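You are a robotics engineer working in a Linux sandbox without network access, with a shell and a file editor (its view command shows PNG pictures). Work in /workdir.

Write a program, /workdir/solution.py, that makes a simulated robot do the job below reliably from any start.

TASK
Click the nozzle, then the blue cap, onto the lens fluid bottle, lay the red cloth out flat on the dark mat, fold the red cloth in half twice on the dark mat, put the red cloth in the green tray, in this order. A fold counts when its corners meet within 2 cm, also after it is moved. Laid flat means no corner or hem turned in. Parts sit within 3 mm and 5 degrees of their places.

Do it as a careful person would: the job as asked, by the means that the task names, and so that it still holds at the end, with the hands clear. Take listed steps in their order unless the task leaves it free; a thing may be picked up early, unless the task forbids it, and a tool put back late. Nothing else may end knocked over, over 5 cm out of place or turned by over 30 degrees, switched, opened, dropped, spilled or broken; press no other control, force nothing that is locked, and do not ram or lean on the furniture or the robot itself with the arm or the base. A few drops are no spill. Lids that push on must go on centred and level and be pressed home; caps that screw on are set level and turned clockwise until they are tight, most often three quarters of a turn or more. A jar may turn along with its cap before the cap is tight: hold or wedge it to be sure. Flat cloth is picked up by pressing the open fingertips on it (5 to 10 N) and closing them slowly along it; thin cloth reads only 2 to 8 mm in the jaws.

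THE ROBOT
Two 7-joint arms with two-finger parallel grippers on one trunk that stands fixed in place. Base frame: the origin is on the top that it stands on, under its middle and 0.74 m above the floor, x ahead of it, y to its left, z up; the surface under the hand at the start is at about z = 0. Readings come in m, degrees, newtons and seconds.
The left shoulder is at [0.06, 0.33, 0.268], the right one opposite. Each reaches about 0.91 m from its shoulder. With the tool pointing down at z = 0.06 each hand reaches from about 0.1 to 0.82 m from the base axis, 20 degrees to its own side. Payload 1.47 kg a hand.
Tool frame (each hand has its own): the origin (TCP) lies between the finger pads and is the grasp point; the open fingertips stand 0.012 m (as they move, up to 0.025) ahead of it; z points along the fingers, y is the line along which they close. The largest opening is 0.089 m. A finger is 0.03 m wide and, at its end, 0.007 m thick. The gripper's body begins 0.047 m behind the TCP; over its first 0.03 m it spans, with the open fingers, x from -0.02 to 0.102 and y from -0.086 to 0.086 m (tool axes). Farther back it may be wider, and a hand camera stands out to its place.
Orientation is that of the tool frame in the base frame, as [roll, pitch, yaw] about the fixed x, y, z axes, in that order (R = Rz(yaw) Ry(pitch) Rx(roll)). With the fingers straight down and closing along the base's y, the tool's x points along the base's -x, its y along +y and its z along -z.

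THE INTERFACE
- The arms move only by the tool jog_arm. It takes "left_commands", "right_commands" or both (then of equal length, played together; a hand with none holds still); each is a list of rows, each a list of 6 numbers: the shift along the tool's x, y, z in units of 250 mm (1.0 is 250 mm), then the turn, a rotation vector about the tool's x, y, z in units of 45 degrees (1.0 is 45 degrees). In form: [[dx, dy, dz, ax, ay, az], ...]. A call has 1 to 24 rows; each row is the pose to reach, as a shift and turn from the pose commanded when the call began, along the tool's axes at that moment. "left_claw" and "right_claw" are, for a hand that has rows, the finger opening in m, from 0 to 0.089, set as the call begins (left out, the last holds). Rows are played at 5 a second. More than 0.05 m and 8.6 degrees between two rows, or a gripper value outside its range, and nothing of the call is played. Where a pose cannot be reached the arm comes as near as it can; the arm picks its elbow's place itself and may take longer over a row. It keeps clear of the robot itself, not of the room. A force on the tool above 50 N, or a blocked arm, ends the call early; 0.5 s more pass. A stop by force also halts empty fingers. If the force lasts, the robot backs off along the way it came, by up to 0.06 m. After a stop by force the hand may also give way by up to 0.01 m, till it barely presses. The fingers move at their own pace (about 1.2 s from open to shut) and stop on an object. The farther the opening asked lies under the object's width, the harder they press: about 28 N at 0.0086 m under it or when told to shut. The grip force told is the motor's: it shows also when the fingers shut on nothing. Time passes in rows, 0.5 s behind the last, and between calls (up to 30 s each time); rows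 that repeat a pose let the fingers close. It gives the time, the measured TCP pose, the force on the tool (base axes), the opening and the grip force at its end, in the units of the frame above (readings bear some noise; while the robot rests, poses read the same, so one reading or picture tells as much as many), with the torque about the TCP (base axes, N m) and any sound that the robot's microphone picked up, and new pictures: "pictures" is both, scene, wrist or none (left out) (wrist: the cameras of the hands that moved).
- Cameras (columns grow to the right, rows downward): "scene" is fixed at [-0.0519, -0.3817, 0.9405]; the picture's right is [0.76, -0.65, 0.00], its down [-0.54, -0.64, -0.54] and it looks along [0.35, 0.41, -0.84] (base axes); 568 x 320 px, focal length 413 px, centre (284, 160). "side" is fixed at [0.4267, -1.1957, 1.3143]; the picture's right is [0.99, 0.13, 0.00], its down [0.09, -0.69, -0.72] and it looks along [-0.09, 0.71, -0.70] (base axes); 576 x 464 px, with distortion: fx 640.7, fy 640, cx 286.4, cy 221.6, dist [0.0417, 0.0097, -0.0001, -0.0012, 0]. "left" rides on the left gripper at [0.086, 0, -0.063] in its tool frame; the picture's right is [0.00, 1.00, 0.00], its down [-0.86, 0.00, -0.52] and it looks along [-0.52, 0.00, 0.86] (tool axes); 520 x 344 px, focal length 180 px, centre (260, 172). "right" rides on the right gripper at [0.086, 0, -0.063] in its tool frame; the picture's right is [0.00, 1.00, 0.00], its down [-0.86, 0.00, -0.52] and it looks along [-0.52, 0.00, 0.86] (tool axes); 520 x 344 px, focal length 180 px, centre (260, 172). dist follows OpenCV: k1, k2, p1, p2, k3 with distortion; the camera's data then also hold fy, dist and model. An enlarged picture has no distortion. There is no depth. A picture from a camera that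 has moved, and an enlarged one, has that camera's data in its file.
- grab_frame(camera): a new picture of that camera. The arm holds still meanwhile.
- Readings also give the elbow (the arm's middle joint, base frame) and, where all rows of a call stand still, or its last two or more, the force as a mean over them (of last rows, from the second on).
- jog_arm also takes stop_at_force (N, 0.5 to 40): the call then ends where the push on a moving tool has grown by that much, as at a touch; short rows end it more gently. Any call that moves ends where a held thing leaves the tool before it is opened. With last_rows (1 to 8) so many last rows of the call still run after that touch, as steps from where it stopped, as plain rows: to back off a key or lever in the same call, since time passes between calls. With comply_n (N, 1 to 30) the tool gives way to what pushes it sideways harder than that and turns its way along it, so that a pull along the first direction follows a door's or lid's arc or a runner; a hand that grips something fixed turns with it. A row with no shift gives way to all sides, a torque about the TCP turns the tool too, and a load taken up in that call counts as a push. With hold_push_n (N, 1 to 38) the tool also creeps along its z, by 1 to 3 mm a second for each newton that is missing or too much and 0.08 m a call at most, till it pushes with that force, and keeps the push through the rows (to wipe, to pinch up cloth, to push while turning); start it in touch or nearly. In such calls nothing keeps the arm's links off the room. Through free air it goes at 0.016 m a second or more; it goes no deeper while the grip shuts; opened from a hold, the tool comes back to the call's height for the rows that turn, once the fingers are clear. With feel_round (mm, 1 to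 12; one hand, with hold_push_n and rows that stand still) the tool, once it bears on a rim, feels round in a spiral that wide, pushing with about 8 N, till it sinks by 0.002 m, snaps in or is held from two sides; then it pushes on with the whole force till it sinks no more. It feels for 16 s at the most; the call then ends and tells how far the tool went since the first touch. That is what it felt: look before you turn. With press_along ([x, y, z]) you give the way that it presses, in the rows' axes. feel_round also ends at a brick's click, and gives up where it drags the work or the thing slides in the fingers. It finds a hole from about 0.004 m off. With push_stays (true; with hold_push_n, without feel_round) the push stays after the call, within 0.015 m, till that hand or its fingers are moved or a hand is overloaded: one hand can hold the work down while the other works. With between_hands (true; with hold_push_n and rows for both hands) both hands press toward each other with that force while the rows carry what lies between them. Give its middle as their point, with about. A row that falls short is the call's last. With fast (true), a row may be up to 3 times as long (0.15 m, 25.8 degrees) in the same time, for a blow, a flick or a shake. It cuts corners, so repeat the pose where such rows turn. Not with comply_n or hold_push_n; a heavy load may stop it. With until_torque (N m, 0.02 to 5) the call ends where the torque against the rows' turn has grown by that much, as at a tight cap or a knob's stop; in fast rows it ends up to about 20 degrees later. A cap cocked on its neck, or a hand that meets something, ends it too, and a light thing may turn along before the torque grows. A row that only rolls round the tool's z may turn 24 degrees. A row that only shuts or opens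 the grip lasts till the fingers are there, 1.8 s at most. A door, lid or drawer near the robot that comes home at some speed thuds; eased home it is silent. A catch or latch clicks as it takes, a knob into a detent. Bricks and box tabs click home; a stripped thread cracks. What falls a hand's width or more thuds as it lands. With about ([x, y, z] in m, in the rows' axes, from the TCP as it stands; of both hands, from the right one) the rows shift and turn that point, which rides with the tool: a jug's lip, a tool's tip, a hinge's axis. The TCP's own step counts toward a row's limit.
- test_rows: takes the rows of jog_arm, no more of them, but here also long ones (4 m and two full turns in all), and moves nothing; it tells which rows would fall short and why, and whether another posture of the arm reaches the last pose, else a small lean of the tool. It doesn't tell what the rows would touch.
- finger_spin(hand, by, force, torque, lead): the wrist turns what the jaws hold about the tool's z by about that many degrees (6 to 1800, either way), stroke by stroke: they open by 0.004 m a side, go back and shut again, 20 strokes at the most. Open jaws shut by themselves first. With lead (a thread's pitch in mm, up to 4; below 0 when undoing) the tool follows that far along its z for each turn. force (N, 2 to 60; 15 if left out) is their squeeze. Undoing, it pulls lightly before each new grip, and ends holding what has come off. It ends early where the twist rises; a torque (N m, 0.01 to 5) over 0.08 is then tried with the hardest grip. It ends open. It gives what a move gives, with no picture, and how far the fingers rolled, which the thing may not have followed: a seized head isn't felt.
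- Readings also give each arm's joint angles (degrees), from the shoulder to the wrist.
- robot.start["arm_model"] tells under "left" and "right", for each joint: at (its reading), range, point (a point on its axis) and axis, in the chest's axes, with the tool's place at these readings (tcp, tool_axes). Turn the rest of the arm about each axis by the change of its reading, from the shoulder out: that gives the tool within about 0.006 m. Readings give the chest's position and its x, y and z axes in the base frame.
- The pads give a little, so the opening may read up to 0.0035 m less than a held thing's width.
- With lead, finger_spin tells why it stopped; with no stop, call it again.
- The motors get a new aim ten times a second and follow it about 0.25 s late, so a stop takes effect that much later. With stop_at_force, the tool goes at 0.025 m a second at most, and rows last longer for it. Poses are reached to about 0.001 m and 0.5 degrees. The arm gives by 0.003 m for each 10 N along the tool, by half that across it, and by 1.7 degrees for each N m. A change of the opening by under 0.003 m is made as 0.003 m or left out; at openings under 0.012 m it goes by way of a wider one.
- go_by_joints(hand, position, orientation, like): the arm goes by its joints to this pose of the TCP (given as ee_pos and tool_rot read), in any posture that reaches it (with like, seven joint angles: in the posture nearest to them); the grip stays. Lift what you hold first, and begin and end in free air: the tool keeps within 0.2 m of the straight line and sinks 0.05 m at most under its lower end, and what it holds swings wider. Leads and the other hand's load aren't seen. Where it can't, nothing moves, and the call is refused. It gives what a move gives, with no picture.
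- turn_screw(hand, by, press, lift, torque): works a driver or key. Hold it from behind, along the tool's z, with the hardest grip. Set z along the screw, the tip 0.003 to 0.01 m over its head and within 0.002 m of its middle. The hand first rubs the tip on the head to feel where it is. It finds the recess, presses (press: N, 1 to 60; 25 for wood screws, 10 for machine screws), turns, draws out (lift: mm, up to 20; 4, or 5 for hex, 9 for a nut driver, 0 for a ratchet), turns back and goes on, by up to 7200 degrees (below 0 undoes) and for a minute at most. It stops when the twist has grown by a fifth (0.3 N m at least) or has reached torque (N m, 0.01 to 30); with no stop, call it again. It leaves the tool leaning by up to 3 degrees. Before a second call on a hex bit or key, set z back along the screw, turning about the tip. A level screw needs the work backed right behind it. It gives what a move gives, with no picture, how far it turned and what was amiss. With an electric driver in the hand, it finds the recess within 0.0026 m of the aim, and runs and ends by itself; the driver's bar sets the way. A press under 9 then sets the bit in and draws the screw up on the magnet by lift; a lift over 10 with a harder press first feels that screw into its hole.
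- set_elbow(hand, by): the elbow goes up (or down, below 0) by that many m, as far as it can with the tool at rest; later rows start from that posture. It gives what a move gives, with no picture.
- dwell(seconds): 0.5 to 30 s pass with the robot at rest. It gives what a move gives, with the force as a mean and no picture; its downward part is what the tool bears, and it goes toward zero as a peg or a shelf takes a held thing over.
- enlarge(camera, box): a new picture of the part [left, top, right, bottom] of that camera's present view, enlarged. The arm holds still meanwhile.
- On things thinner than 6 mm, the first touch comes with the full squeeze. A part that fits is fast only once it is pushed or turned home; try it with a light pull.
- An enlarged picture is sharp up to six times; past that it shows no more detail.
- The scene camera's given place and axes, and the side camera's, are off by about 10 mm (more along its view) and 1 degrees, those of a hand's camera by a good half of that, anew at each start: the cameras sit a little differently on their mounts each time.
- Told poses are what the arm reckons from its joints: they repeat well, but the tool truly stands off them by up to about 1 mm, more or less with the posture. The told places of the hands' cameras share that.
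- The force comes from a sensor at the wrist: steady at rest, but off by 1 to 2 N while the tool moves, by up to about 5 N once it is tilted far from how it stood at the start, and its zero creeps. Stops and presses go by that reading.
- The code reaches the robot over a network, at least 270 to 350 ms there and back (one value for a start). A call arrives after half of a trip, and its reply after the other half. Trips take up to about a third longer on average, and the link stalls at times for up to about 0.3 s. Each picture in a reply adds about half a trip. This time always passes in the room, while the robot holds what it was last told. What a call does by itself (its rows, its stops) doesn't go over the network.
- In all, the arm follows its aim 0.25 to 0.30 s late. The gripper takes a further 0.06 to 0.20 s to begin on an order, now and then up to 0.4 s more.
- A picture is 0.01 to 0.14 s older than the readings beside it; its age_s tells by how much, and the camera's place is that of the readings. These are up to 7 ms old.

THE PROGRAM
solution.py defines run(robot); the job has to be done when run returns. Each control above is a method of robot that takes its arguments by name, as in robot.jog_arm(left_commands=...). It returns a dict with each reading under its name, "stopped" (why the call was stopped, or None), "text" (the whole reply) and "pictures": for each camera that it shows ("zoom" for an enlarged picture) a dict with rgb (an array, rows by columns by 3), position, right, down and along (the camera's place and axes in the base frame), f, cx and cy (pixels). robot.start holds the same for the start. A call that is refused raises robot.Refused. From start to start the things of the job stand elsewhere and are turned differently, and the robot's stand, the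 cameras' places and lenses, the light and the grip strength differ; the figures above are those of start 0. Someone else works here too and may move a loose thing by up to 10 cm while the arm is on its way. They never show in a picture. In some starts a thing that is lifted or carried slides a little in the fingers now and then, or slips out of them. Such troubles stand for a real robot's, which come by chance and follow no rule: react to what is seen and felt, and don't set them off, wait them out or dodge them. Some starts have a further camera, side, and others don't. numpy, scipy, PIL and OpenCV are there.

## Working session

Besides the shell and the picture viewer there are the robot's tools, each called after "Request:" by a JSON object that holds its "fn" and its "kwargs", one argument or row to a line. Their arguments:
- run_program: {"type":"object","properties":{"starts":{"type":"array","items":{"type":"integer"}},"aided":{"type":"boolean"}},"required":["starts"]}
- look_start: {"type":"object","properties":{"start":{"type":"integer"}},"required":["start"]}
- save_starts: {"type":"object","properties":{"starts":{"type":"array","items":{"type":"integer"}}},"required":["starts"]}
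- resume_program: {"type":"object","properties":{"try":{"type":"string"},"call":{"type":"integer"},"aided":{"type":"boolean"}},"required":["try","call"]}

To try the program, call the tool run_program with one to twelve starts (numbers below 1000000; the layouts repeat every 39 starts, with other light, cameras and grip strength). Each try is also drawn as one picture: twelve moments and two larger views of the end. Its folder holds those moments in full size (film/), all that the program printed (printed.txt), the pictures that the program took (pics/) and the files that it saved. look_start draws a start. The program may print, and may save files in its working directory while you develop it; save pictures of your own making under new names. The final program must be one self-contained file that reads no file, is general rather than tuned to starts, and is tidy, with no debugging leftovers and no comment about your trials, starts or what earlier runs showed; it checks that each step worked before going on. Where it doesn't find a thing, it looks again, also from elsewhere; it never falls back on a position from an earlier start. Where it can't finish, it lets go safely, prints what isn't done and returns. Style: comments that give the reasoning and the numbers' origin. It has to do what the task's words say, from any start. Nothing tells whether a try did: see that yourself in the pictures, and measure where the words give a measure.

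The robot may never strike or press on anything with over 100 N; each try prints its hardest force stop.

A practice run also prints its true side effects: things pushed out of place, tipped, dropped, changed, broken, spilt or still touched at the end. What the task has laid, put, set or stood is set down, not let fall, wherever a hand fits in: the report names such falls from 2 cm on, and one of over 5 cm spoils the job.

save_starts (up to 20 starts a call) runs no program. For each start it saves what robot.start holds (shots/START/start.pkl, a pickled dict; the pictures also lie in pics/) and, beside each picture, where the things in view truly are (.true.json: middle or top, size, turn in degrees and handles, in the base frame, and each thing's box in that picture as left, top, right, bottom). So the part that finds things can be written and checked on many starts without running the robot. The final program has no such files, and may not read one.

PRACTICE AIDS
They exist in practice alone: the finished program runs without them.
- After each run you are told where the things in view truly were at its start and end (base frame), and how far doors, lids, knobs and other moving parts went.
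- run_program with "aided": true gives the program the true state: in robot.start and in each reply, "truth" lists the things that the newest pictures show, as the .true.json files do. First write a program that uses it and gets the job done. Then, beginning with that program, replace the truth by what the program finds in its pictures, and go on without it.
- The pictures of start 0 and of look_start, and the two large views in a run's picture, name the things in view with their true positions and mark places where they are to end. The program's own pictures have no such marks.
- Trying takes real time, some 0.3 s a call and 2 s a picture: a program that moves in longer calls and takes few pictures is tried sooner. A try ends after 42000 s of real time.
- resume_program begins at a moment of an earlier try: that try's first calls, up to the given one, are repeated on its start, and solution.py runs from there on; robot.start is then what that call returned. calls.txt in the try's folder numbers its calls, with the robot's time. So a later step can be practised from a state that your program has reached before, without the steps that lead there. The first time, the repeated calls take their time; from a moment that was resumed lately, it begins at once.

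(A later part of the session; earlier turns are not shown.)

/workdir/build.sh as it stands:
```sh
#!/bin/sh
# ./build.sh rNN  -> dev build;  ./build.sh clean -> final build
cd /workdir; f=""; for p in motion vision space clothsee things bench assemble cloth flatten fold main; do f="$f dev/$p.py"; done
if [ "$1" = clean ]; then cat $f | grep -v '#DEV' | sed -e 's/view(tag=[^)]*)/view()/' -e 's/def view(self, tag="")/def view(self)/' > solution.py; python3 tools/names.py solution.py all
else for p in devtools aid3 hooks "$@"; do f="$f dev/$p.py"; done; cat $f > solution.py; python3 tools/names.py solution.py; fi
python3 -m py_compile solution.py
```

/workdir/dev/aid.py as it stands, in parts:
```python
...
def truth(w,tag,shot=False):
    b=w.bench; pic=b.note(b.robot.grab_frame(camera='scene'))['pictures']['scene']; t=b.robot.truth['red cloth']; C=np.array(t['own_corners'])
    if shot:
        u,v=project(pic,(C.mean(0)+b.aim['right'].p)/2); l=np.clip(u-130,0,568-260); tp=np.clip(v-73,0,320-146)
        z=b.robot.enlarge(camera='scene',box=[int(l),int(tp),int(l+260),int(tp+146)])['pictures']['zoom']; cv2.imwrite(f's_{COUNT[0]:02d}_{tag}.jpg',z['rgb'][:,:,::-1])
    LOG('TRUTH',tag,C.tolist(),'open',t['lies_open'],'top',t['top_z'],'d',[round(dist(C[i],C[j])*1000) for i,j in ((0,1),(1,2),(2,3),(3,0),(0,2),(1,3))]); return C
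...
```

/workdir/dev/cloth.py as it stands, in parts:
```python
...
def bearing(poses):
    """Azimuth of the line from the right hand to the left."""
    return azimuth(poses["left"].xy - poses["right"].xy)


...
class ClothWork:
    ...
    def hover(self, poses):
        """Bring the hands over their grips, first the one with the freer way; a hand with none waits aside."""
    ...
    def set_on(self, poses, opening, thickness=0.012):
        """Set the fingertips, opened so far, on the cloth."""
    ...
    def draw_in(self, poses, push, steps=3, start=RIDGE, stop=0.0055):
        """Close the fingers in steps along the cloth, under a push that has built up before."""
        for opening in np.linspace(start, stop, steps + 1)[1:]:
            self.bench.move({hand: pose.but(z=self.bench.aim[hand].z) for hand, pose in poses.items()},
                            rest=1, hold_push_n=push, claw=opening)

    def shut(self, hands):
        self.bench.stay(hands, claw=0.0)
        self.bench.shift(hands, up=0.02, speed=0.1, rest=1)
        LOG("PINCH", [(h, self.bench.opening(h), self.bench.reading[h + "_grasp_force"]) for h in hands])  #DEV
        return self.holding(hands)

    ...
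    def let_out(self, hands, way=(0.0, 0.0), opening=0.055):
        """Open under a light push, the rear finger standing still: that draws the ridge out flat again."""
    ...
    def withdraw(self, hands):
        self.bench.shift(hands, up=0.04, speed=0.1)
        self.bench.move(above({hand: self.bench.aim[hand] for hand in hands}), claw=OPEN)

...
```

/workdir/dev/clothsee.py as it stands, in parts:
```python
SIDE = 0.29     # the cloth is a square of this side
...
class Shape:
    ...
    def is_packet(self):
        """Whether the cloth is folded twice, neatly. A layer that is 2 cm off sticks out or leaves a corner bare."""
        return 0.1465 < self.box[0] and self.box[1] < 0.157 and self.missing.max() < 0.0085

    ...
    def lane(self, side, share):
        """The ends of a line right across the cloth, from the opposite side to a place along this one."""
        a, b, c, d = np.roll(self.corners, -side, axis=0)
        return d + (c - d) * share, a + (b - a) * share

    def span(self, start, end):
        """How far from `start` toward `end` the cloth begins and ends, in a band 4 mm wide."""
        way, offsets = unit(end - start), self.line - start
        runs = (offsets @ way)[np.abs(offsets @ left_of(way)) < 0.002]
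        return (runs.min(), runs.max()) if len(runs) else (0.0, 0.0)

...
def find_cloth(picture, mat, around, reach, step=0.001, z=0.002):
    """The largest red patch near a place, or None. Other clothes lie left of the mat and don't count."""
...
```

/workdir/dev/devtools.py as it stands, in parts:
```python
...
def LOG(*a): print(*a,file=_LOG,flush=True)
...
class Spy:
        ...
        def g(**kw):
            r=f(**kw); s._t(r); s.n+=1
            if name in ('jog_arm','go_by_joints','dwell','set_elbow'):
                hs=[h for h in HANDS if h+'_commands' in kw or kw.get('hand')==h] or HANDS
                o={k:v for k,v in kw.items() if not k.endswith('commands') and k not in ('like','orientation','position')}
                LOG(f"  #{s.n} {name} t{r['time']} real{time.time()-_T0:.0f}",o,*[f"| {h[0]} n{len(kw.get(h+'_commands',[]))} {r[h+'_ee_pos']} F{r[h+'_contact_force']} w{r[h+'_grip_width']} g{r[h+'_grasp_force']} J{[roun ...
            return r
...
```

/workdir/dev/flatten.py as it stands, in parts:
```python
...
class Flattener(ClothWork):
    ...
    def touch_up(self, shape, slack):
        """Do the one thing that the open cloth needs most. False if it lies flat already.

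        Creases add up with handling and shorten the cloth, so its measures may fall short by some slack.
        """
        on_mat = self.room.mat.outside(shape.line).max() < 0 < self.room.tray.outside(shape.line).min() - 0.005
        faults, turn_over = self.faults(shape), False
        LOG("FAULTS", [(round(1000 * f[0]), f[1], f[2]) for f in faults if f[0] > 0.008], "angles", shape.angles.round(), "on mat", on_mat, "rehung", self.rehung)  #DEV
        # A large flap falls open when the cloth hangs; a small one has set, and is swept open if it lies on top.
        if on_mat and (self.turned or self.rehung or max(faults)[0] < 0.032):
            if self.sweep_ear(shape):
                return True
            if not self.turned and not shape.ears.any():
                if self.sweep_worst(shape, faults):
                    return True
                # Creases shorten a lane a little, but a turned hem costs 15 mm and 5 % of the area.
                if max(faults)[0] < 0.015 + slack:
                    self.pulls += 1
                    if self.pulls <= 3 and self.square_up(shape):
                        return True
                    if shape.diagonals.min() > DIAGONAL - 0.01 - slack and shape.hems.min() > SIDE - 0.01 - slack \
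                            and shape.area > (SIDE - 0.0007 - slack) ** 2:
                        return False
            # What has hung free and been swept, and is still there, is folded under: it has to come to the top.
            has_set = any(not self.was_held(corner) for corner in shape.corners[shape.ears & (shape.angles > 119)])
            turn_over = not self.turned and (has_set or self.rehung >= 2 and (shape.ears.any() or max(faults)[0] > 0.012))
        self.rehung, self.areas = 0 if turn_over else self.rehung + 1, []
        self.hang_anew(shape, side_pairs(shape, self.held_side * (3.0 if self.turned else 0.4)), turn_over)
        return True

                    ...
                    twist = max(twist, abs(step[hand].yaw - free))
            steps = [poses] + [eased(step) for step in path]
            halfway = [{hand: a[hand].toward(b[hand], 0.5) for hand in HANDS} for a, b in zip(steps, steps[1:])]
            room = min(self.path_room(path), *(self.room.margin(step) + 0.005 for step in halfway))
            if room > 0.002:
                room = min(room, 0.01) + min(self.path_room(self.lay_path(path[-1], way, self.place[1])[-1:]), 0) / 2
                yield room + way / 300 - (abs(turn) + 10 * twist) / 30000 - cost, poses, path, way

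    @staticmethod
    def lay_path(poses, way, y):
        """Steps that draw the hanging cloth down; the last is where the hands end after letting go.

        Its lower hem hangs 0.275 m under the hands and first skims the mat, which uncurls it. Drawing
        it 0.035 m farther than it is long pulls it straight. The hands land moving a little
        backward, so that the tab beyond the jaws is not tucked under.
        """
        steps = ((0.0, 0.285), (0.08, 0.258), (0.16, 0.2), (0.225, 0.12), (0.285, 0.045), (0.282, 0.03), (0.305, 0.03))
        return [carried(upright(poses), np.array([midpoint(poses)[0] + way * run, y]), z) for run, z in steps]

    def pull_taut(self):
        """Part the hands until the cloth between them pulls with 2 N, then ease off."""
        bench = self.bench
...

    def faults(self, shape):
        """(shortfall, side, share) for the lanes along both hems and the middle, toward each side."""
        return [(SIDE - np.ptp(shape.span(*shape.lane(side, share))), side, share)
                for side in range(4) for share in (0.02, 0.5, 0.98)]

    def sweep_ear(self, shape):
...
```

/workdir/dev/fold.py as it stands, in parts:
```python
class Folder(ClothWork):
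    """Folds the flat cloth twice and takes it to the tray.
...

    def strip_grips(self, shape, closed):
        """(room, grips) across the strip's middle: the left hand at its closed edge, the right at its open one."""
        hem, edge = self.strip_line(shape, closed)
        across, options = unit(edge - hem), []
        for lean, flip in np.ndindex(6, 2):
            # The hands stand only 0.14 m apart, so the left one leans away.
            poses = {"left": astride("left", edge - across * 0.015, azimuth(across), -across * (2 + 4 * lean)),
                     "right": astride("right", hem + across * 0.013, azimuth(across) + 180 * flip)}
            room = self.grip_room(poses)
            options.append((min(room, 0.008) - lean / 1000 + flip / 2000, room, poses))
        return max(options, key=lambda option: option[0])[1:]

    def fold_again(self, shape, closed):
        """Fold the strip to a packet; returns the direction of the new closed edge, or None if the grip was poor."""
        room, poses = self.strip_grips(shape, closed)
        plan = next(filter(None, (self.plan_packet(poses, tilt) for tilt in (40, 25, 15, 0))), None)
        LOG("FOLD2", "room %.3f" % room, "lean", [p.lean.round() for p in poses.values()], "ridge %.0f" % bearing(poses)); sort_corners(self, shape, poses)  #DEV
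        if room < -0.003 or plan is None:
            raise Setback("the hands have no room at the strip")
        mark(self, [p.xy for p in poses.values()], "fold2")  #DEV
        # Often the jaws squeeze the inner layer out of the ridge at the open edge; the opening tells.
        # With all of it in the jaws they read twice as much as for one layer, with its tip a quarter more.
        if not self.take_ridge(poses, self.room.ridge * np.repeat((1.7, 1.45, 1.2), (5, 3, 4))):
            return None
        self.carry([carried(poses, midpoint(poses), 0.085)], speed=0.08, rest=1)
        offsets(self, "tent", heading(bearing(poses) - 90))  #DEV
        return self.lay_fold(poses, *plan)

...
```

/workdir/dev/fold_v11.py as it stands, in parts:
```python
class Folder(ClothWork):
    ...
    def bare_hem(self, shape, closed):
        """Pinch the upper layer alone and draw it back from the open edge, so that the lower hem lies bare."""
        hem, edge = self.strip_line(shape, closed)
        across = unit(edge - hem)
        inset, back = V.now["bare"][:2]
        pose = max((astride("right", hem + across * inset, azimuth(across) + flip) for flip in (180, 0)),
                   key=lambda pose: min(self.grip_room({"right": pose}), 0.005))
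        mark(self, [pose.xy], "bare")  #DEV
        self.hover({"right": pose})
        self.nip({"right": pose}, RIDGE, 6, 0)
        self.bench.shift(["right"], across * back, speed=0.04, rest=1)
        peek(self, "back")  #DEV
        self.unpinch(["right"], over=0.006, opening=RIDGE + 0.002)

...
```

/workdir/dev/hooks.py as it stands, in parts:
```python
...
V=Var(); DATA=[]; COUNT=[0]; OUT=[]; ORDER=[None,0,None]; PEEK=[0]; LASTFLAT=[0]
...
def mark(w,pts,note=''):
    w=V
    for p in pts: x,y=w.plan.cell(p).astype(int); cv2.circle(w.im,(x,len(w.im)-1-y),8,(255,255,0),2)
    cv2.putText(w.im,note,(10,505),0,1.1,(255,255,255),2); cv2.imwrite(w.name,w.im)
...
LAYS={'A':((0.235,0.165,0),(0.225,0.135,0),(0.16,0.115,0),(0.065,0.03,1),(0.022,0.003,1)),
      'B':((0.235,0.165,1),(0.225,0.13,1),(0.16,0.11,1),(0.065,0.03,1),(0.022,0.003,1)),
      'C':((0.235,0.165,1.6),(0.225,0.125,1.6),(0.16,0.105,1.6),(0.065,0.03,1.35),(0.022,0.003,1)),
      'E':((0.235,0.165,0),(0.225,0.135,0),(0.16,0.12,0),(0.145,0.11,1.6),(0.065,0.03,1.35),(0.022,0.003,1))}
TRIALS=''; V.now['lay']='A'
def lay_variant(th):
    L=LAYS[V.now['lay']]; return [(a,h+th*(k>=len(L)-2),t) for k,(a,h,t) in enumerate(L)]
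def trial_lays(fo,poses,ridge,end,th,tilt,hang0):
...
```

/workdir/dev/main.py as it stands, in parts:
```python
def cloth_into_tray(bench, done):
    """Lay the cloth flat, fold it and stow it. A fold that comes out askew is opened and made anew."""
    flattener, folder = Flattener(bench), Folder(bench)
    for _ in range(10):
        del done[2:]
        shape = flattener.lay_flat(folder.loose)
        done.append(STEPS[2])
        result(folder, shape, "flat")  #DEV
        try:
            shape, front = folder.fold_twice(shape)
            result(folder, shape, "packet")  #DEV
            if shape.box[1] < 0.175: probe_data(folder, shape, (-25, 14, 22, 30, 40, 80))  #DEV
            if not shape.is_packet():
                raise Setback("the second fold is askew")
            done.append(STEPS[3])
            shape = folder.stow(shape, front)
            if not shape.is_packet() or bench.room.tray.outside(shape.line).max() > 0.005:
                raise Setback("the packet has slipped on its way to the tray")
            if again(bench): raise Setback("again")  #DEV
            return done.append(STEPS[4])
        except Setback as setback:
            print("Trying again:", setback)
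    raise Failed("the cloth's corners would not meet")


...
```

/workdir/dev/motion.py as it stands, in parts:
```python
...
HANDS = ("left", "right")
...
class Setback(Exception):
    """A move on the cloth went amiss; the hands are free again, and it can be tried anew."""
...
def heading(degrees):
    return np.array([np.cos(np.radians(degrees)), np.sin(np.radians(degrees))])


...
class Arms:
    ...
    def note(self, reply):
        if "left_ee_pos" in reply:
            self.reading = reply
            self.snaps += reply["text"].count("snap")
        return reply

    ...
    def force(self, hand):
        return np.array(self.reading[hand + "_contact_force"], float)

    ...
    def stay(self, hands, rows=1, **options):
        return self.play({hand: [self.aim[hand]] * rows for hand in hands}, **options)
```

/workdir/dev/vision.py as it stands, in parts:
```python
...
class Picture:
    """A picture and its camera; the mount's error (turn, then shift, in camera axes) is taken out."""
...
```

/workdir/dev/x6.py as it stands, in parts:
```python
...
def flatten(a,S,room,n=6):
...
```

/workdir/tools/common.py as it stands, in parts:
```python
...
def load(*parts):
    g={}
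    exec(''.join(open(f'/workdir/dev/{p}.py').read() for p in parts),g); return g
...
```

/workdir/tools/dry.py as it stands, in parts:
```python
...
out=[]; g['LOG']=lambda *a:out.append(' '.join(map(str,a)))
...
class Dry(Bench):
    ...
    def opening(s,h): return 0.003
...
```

View /workdir/views/s.png

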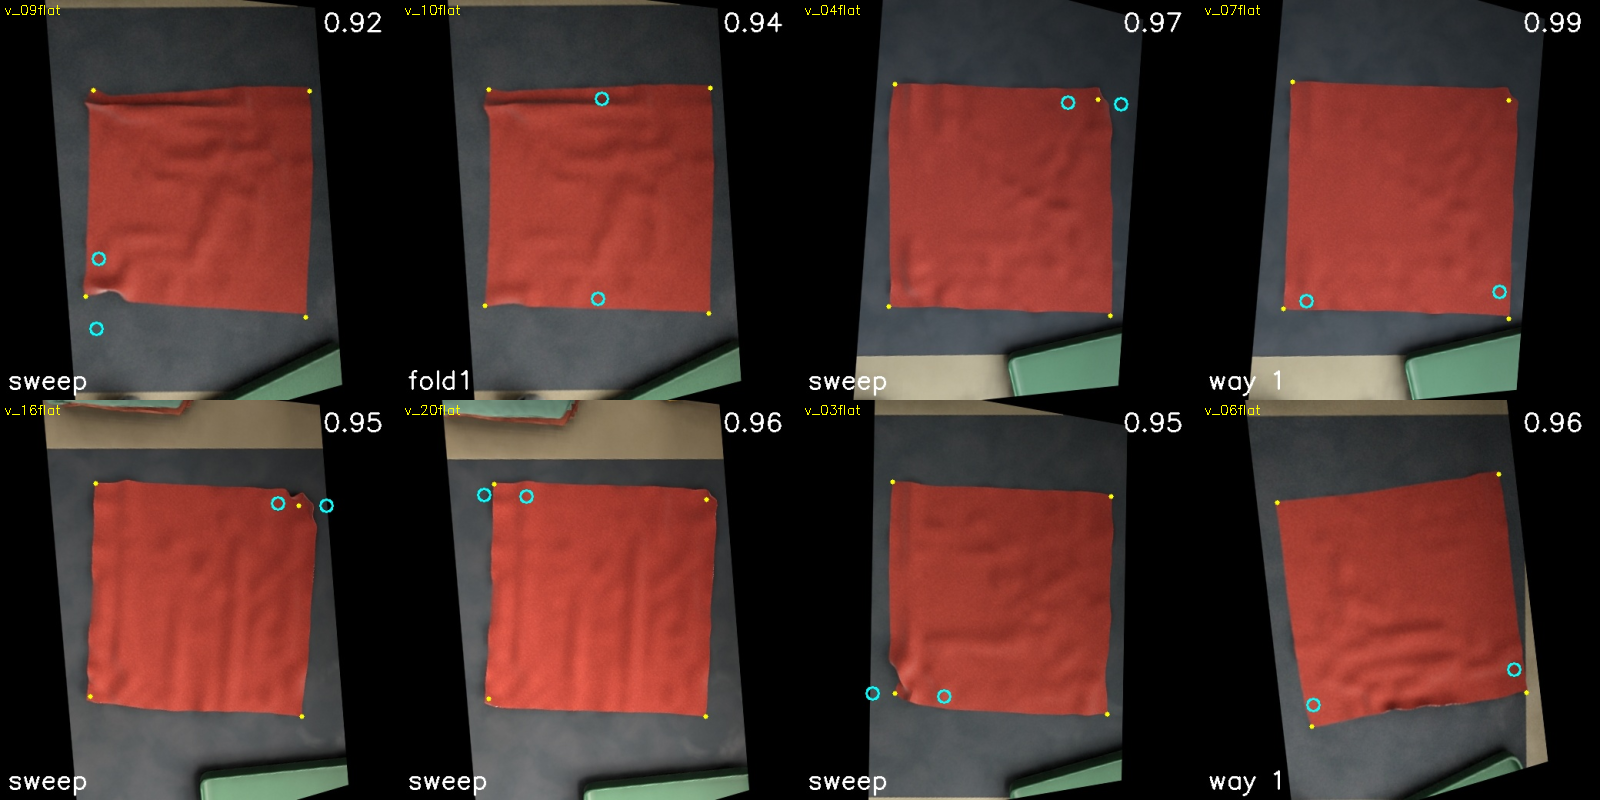

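```bash
cd /workdir && python3 - <<'E'
p='/workdir/dev/flatten.py'; s=open(p).read()
s=s.replace('''        if on_mat and (self.turned or self.rehung or max(faults)[0] < 0.032):
''','''        if on_mat and (self.turned or self.rehung or max(self.faults(shape, 0.16))[0] < 0.028):
''')
s=s.replace("faults, turn_over = self.faults(shape), False","faults, turn_over = self.faults(shape, 0.02), False")
s=s.replace('''    def faults(self, shape):
        """(shortfall, side, share) for the lanes along both hems and the middle, toward each side."""
        return [(SIDE - np.ptp(shape.span(*shape.lane(side, share))), side, share)
                for side in range(4) for share in (0.02, 0.5, 0.98)]
''','''    @staticmethod
    def faults(shape, inset):
        """(shortfall, side, share) for the lanes along the middle and so far inside both hems, toward each side."""
        return [(SIDE - np.ptp(shape.span(*shape.lane(side, share))), side, share)
                for side in range(4) for share in (inset, 0.5, 1 - inset)]
''')
open(p,'w').write(s)
p='/workdir/dev/hooks.py'; s=open(p).read()
s=s.replace("""      'E':""","""      'D':((0.26,0.165,1),(0.25,0.128,1),(0.15,0.118,1),(0.065,0.03,1),(0.022,0.003,1)),
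      'E':""")
s=s.replace("TRIALS=''; V.now['lay']='A'","TRIALS=''; V.now['lay']='B'")
s=s.replace("L=LAYS[V.now['lay']]; return","L=LAYS['A' if th<0.01 else V.now['lay']]; return")
open(p,'w').write(s)
p='/workdir/dev/fold.py'; s=open(p).read()
s=s.replace("def strip_grips(self, shape, closed):","def strip_grips(self, shape, closed, inset=0.013):").replace("hem + across * 0.013,","hem + across * inset,")
s=s.replace("""        mark(self, [p.xy for p in poses.values()], "fold2")  #DEV
""","""        mark(self, [p.xy for p in poses.values()], "fold2"); V.strip = (shape, closed)  #DEV
""")
open(p,'w').write(s)
p='/workdir/dev/main.py'; s=open(p).read()
s=s.replace("""            if not shape.is_packet():
                raise Setback("the second fold is askew")
""","""            if redo(bench): raise Setback("redo")  #DEV
            if not shape.is_packet():
                raise Setback("the second fold is askew")
""")
open(p,'w').write(s)
E
cat >> dev/hooks.py <<'E'
def redo(b): return False
def corners(b): b.note(b.robot.grab_frame(camera='scene')); return np.array(b.robot.truth['red cloth']['own_corners'])[ORDER[0]]
E
cat > dev/r28.py <<'E'
TRIALS='ABCDE'; UNTIL=1200; CYCLE=[0]
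def redo(b): return V.seed%2==1 and b.reading['time']<950
_take=Folder.take_ridge
def take_ridge(fo,poses,least):
    if ORDER[1]!=2: return _take(fo,poses,least)
    b=fo.bench; shape,closed=V.strip; G={}; CYCLE[0]+=1
    for inset in (0.005,0.013,0.025):
        room,p=fo.strip_grips(shape,closed,inset)
        if room>-0.001 and abs(p['right'].yaw-poses['right'].yaw)<5: G[inset]=p
    G[0.013]=dict(poses); fo.hover(poses); e=heading(bearing(poses)-90); first=9 if CYCLE[0]==1 and b.reading['time']<900 else 0
    for k in range(16):
        mode=str(V.rng.choice(['pre','nip','soft','low','slow'])); op=float(V.rng.choice([0.041,0.045])); inset=float(V.rng.choice(list(G))); P=G[inset]; C0=corners(b)
        fo.set_on(P,op)
        if mode=='nip': b.stay(HANDS,2,hold_push_n=6,claw=0.0055)
        elif mode=='soft':
            b.stay(HANDS,3,hold_push_n=7); fo.draw_in(P,7,2,op,0.026); b.stay(HANDS,6,hold_push_n=1.5); b.stay(HANDS,2,hold_push_n=1.5,claw=0.0055)
        else:
            F,n={'pre':(7,3),'low':(2.5,3),'slow':(4.5,6)}[mode]; b.stay(HANDS,3,hold_push_n=F); fo.draw_in(P,F,n,op)
        w0,g0,f0=b.opening('right'),b.reading['right_grasp_force'],b.force('right')[2]
        fo.shut(HANDS); w=[b.opening(h) for h in HANDS]; C=corners(b)
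        d=((C-C0)[:,:2]@e*1000*np.array([-1,-1,1,1])).round().astype(int).tolist(); o=(C0[:,:2]@e*1000)
        LOG('TRY %d %s op %.0f in %.0f ridge %.0f w %.0f %.0f g %.0f | w0 %.0f g0 %.0f f0 %.1f'%(k,mode,op*1000,inset*1000,fo.room.ridge*1e4,w[0]*1e4,w[1]*1e4,b.reading['right_grasp_force'],w0*1e4,g0,f0),'drawn',d,'before %.0f %.0f len %.0f %.0f'%(o[1]-o[0],o[3]-o[2],o[0]-o[3],o[1]-o[2]),'mid %.1f %.1f'%(((C0[0,:2]+C0[3,:2])/2-P['right'].xy)@e*1000,((C0[1,:2]+C0[2,:2])/2-P['right'].xy)@e*1000))
        if k>=first and 0.0008<w[0]<0.006 and 1.2*fo.room.ridge*(k<15)<=w[1]<0.006:
            OUT.append('w%.0f@%d'%(w[1]*1e4,k)); poses.update(P); return True
        fo.let_out(HANDS,opening=0.047)
    fo.withdraw(HANDS); return False
Folder.take_ridge=take_ridge
E
./build.sh r28; (timeout 300 python3 tools/dry2.py 059 0.88 13,4 | cut -c1-400); cat > /tmp/d.py <<'E'
exec(open('/workdir/tools/dry.py').read().split("if __name__")[0])
Dry.force=lambda s,h:np.zeros(3)
g['corners']=lambda b:np.zeros((4,3)); g['aided']=lambda b:False; ORDER[1]=2
for st in (0,5,8,16,20):
    d=[d for d in pickle.load(open('/workdir/runs/059_start%d/data.pkl'%st,'rb')) if d.get('tag')=='strip'][0]
    b=Dry(st); sh=find_cloth(Picture(d['pic'],d['mount']),b.room.mat,d['mid'],0.26); fo=Folder(b); out.clear(); t=time.time()
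    ridge=float([l for l in open('/workdir/runs/059_start%d/log.txt'%st) if l.startswith('FOLD1')][0].split()[1])
    print(st,fo.fold_again(sh,heading(ridge-90)),b.worst,[l[:70] for l in out if l.startswith(('PACKET','FOLD2'))],set(l.split()[6] for l in out if l.startswith('TRY')),time.time()-t)
E
python3 /tmp/d.py
```

```text
13 3:0.93e:sw>p23o- 4:0.93e:sw>p23o- 5:0.93e:sw>p23o- 6:0.94e:sw>p23o- 7:0.95e:sw>p23o- 8:0.96e:sw>p23o- 9:0.94e:sw>p23o- 19:0.88e:p23+ 21:0.88:p30+ 22:0.95e:sw>p30o- 23:0.93e:sw>p30o-
4 9:0.88:p01- 10:0.95:sw 11:0.94e:sw>p23o+ 12:0.93e:sw>p23o+ 13:0.94e:sw>p30o- 14:0.94e:sw>p30o- 15:0.93e:sw>p30o- 16:0.92e:sw>p30o- 17:0.95e:sw>p30o- 18:0.93:sw 19:0.93e:sw>p30o- 20:0.90e:sw>p30o-
0 [ 0.4226 -0.9063] -0.005606057110370162 ['PACKET cost 18 25 [0.4556 0.1643] turn -3 tilt 40', 'FOLD2 room 0.011 lean [array([-8., -6.]), array([0., 0.])] ridge 37'] {'25', '13', '5'} 0.28881144523620605
5 [ 0.4226 -0.9063] 0.0034166029419946398 ['PACKET cost 26 25 [0.4256 0.1743] turn -5 tilt 40', 'FOLD2 room 0.010 lean [array([-8., -6.]), array([0., 0.])] ridge 38'] {'5'} 0.22287631034851074
8 [ 0.4226 -0.9063] 0.0027622678781494235 ['PACKET cost 19 25 [0.4556 0.1143] turn -4 tilt 40', 'FOLD2 room 0.008 lean [array([-8., -6.]), array([0., 0.])] ridge 36'] {'13'} 0.2058725357055664
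16 [ 0.4226 -0.9063] 0.002191372339191332 ['PACKET cost 22 25 [0.4556 0.1643] turn -4 tilt 40', 'FOLD2 room 0.002 lean [array([-5., -4.]), array([0., 0.])] ridge 39'] {'13'} 0.37304139137268066
20 [ 0.2588 -0.9659] 0.006264008885867006 ['PACKET cost 29 15 [0.4238 0.16  ] turn 0 tilt 40', 'FOLD2 room 0.012 lean [array([-8., -6.]), array([0., 0.])] ridge 37'] {'5'} 0.6058769226074219
```

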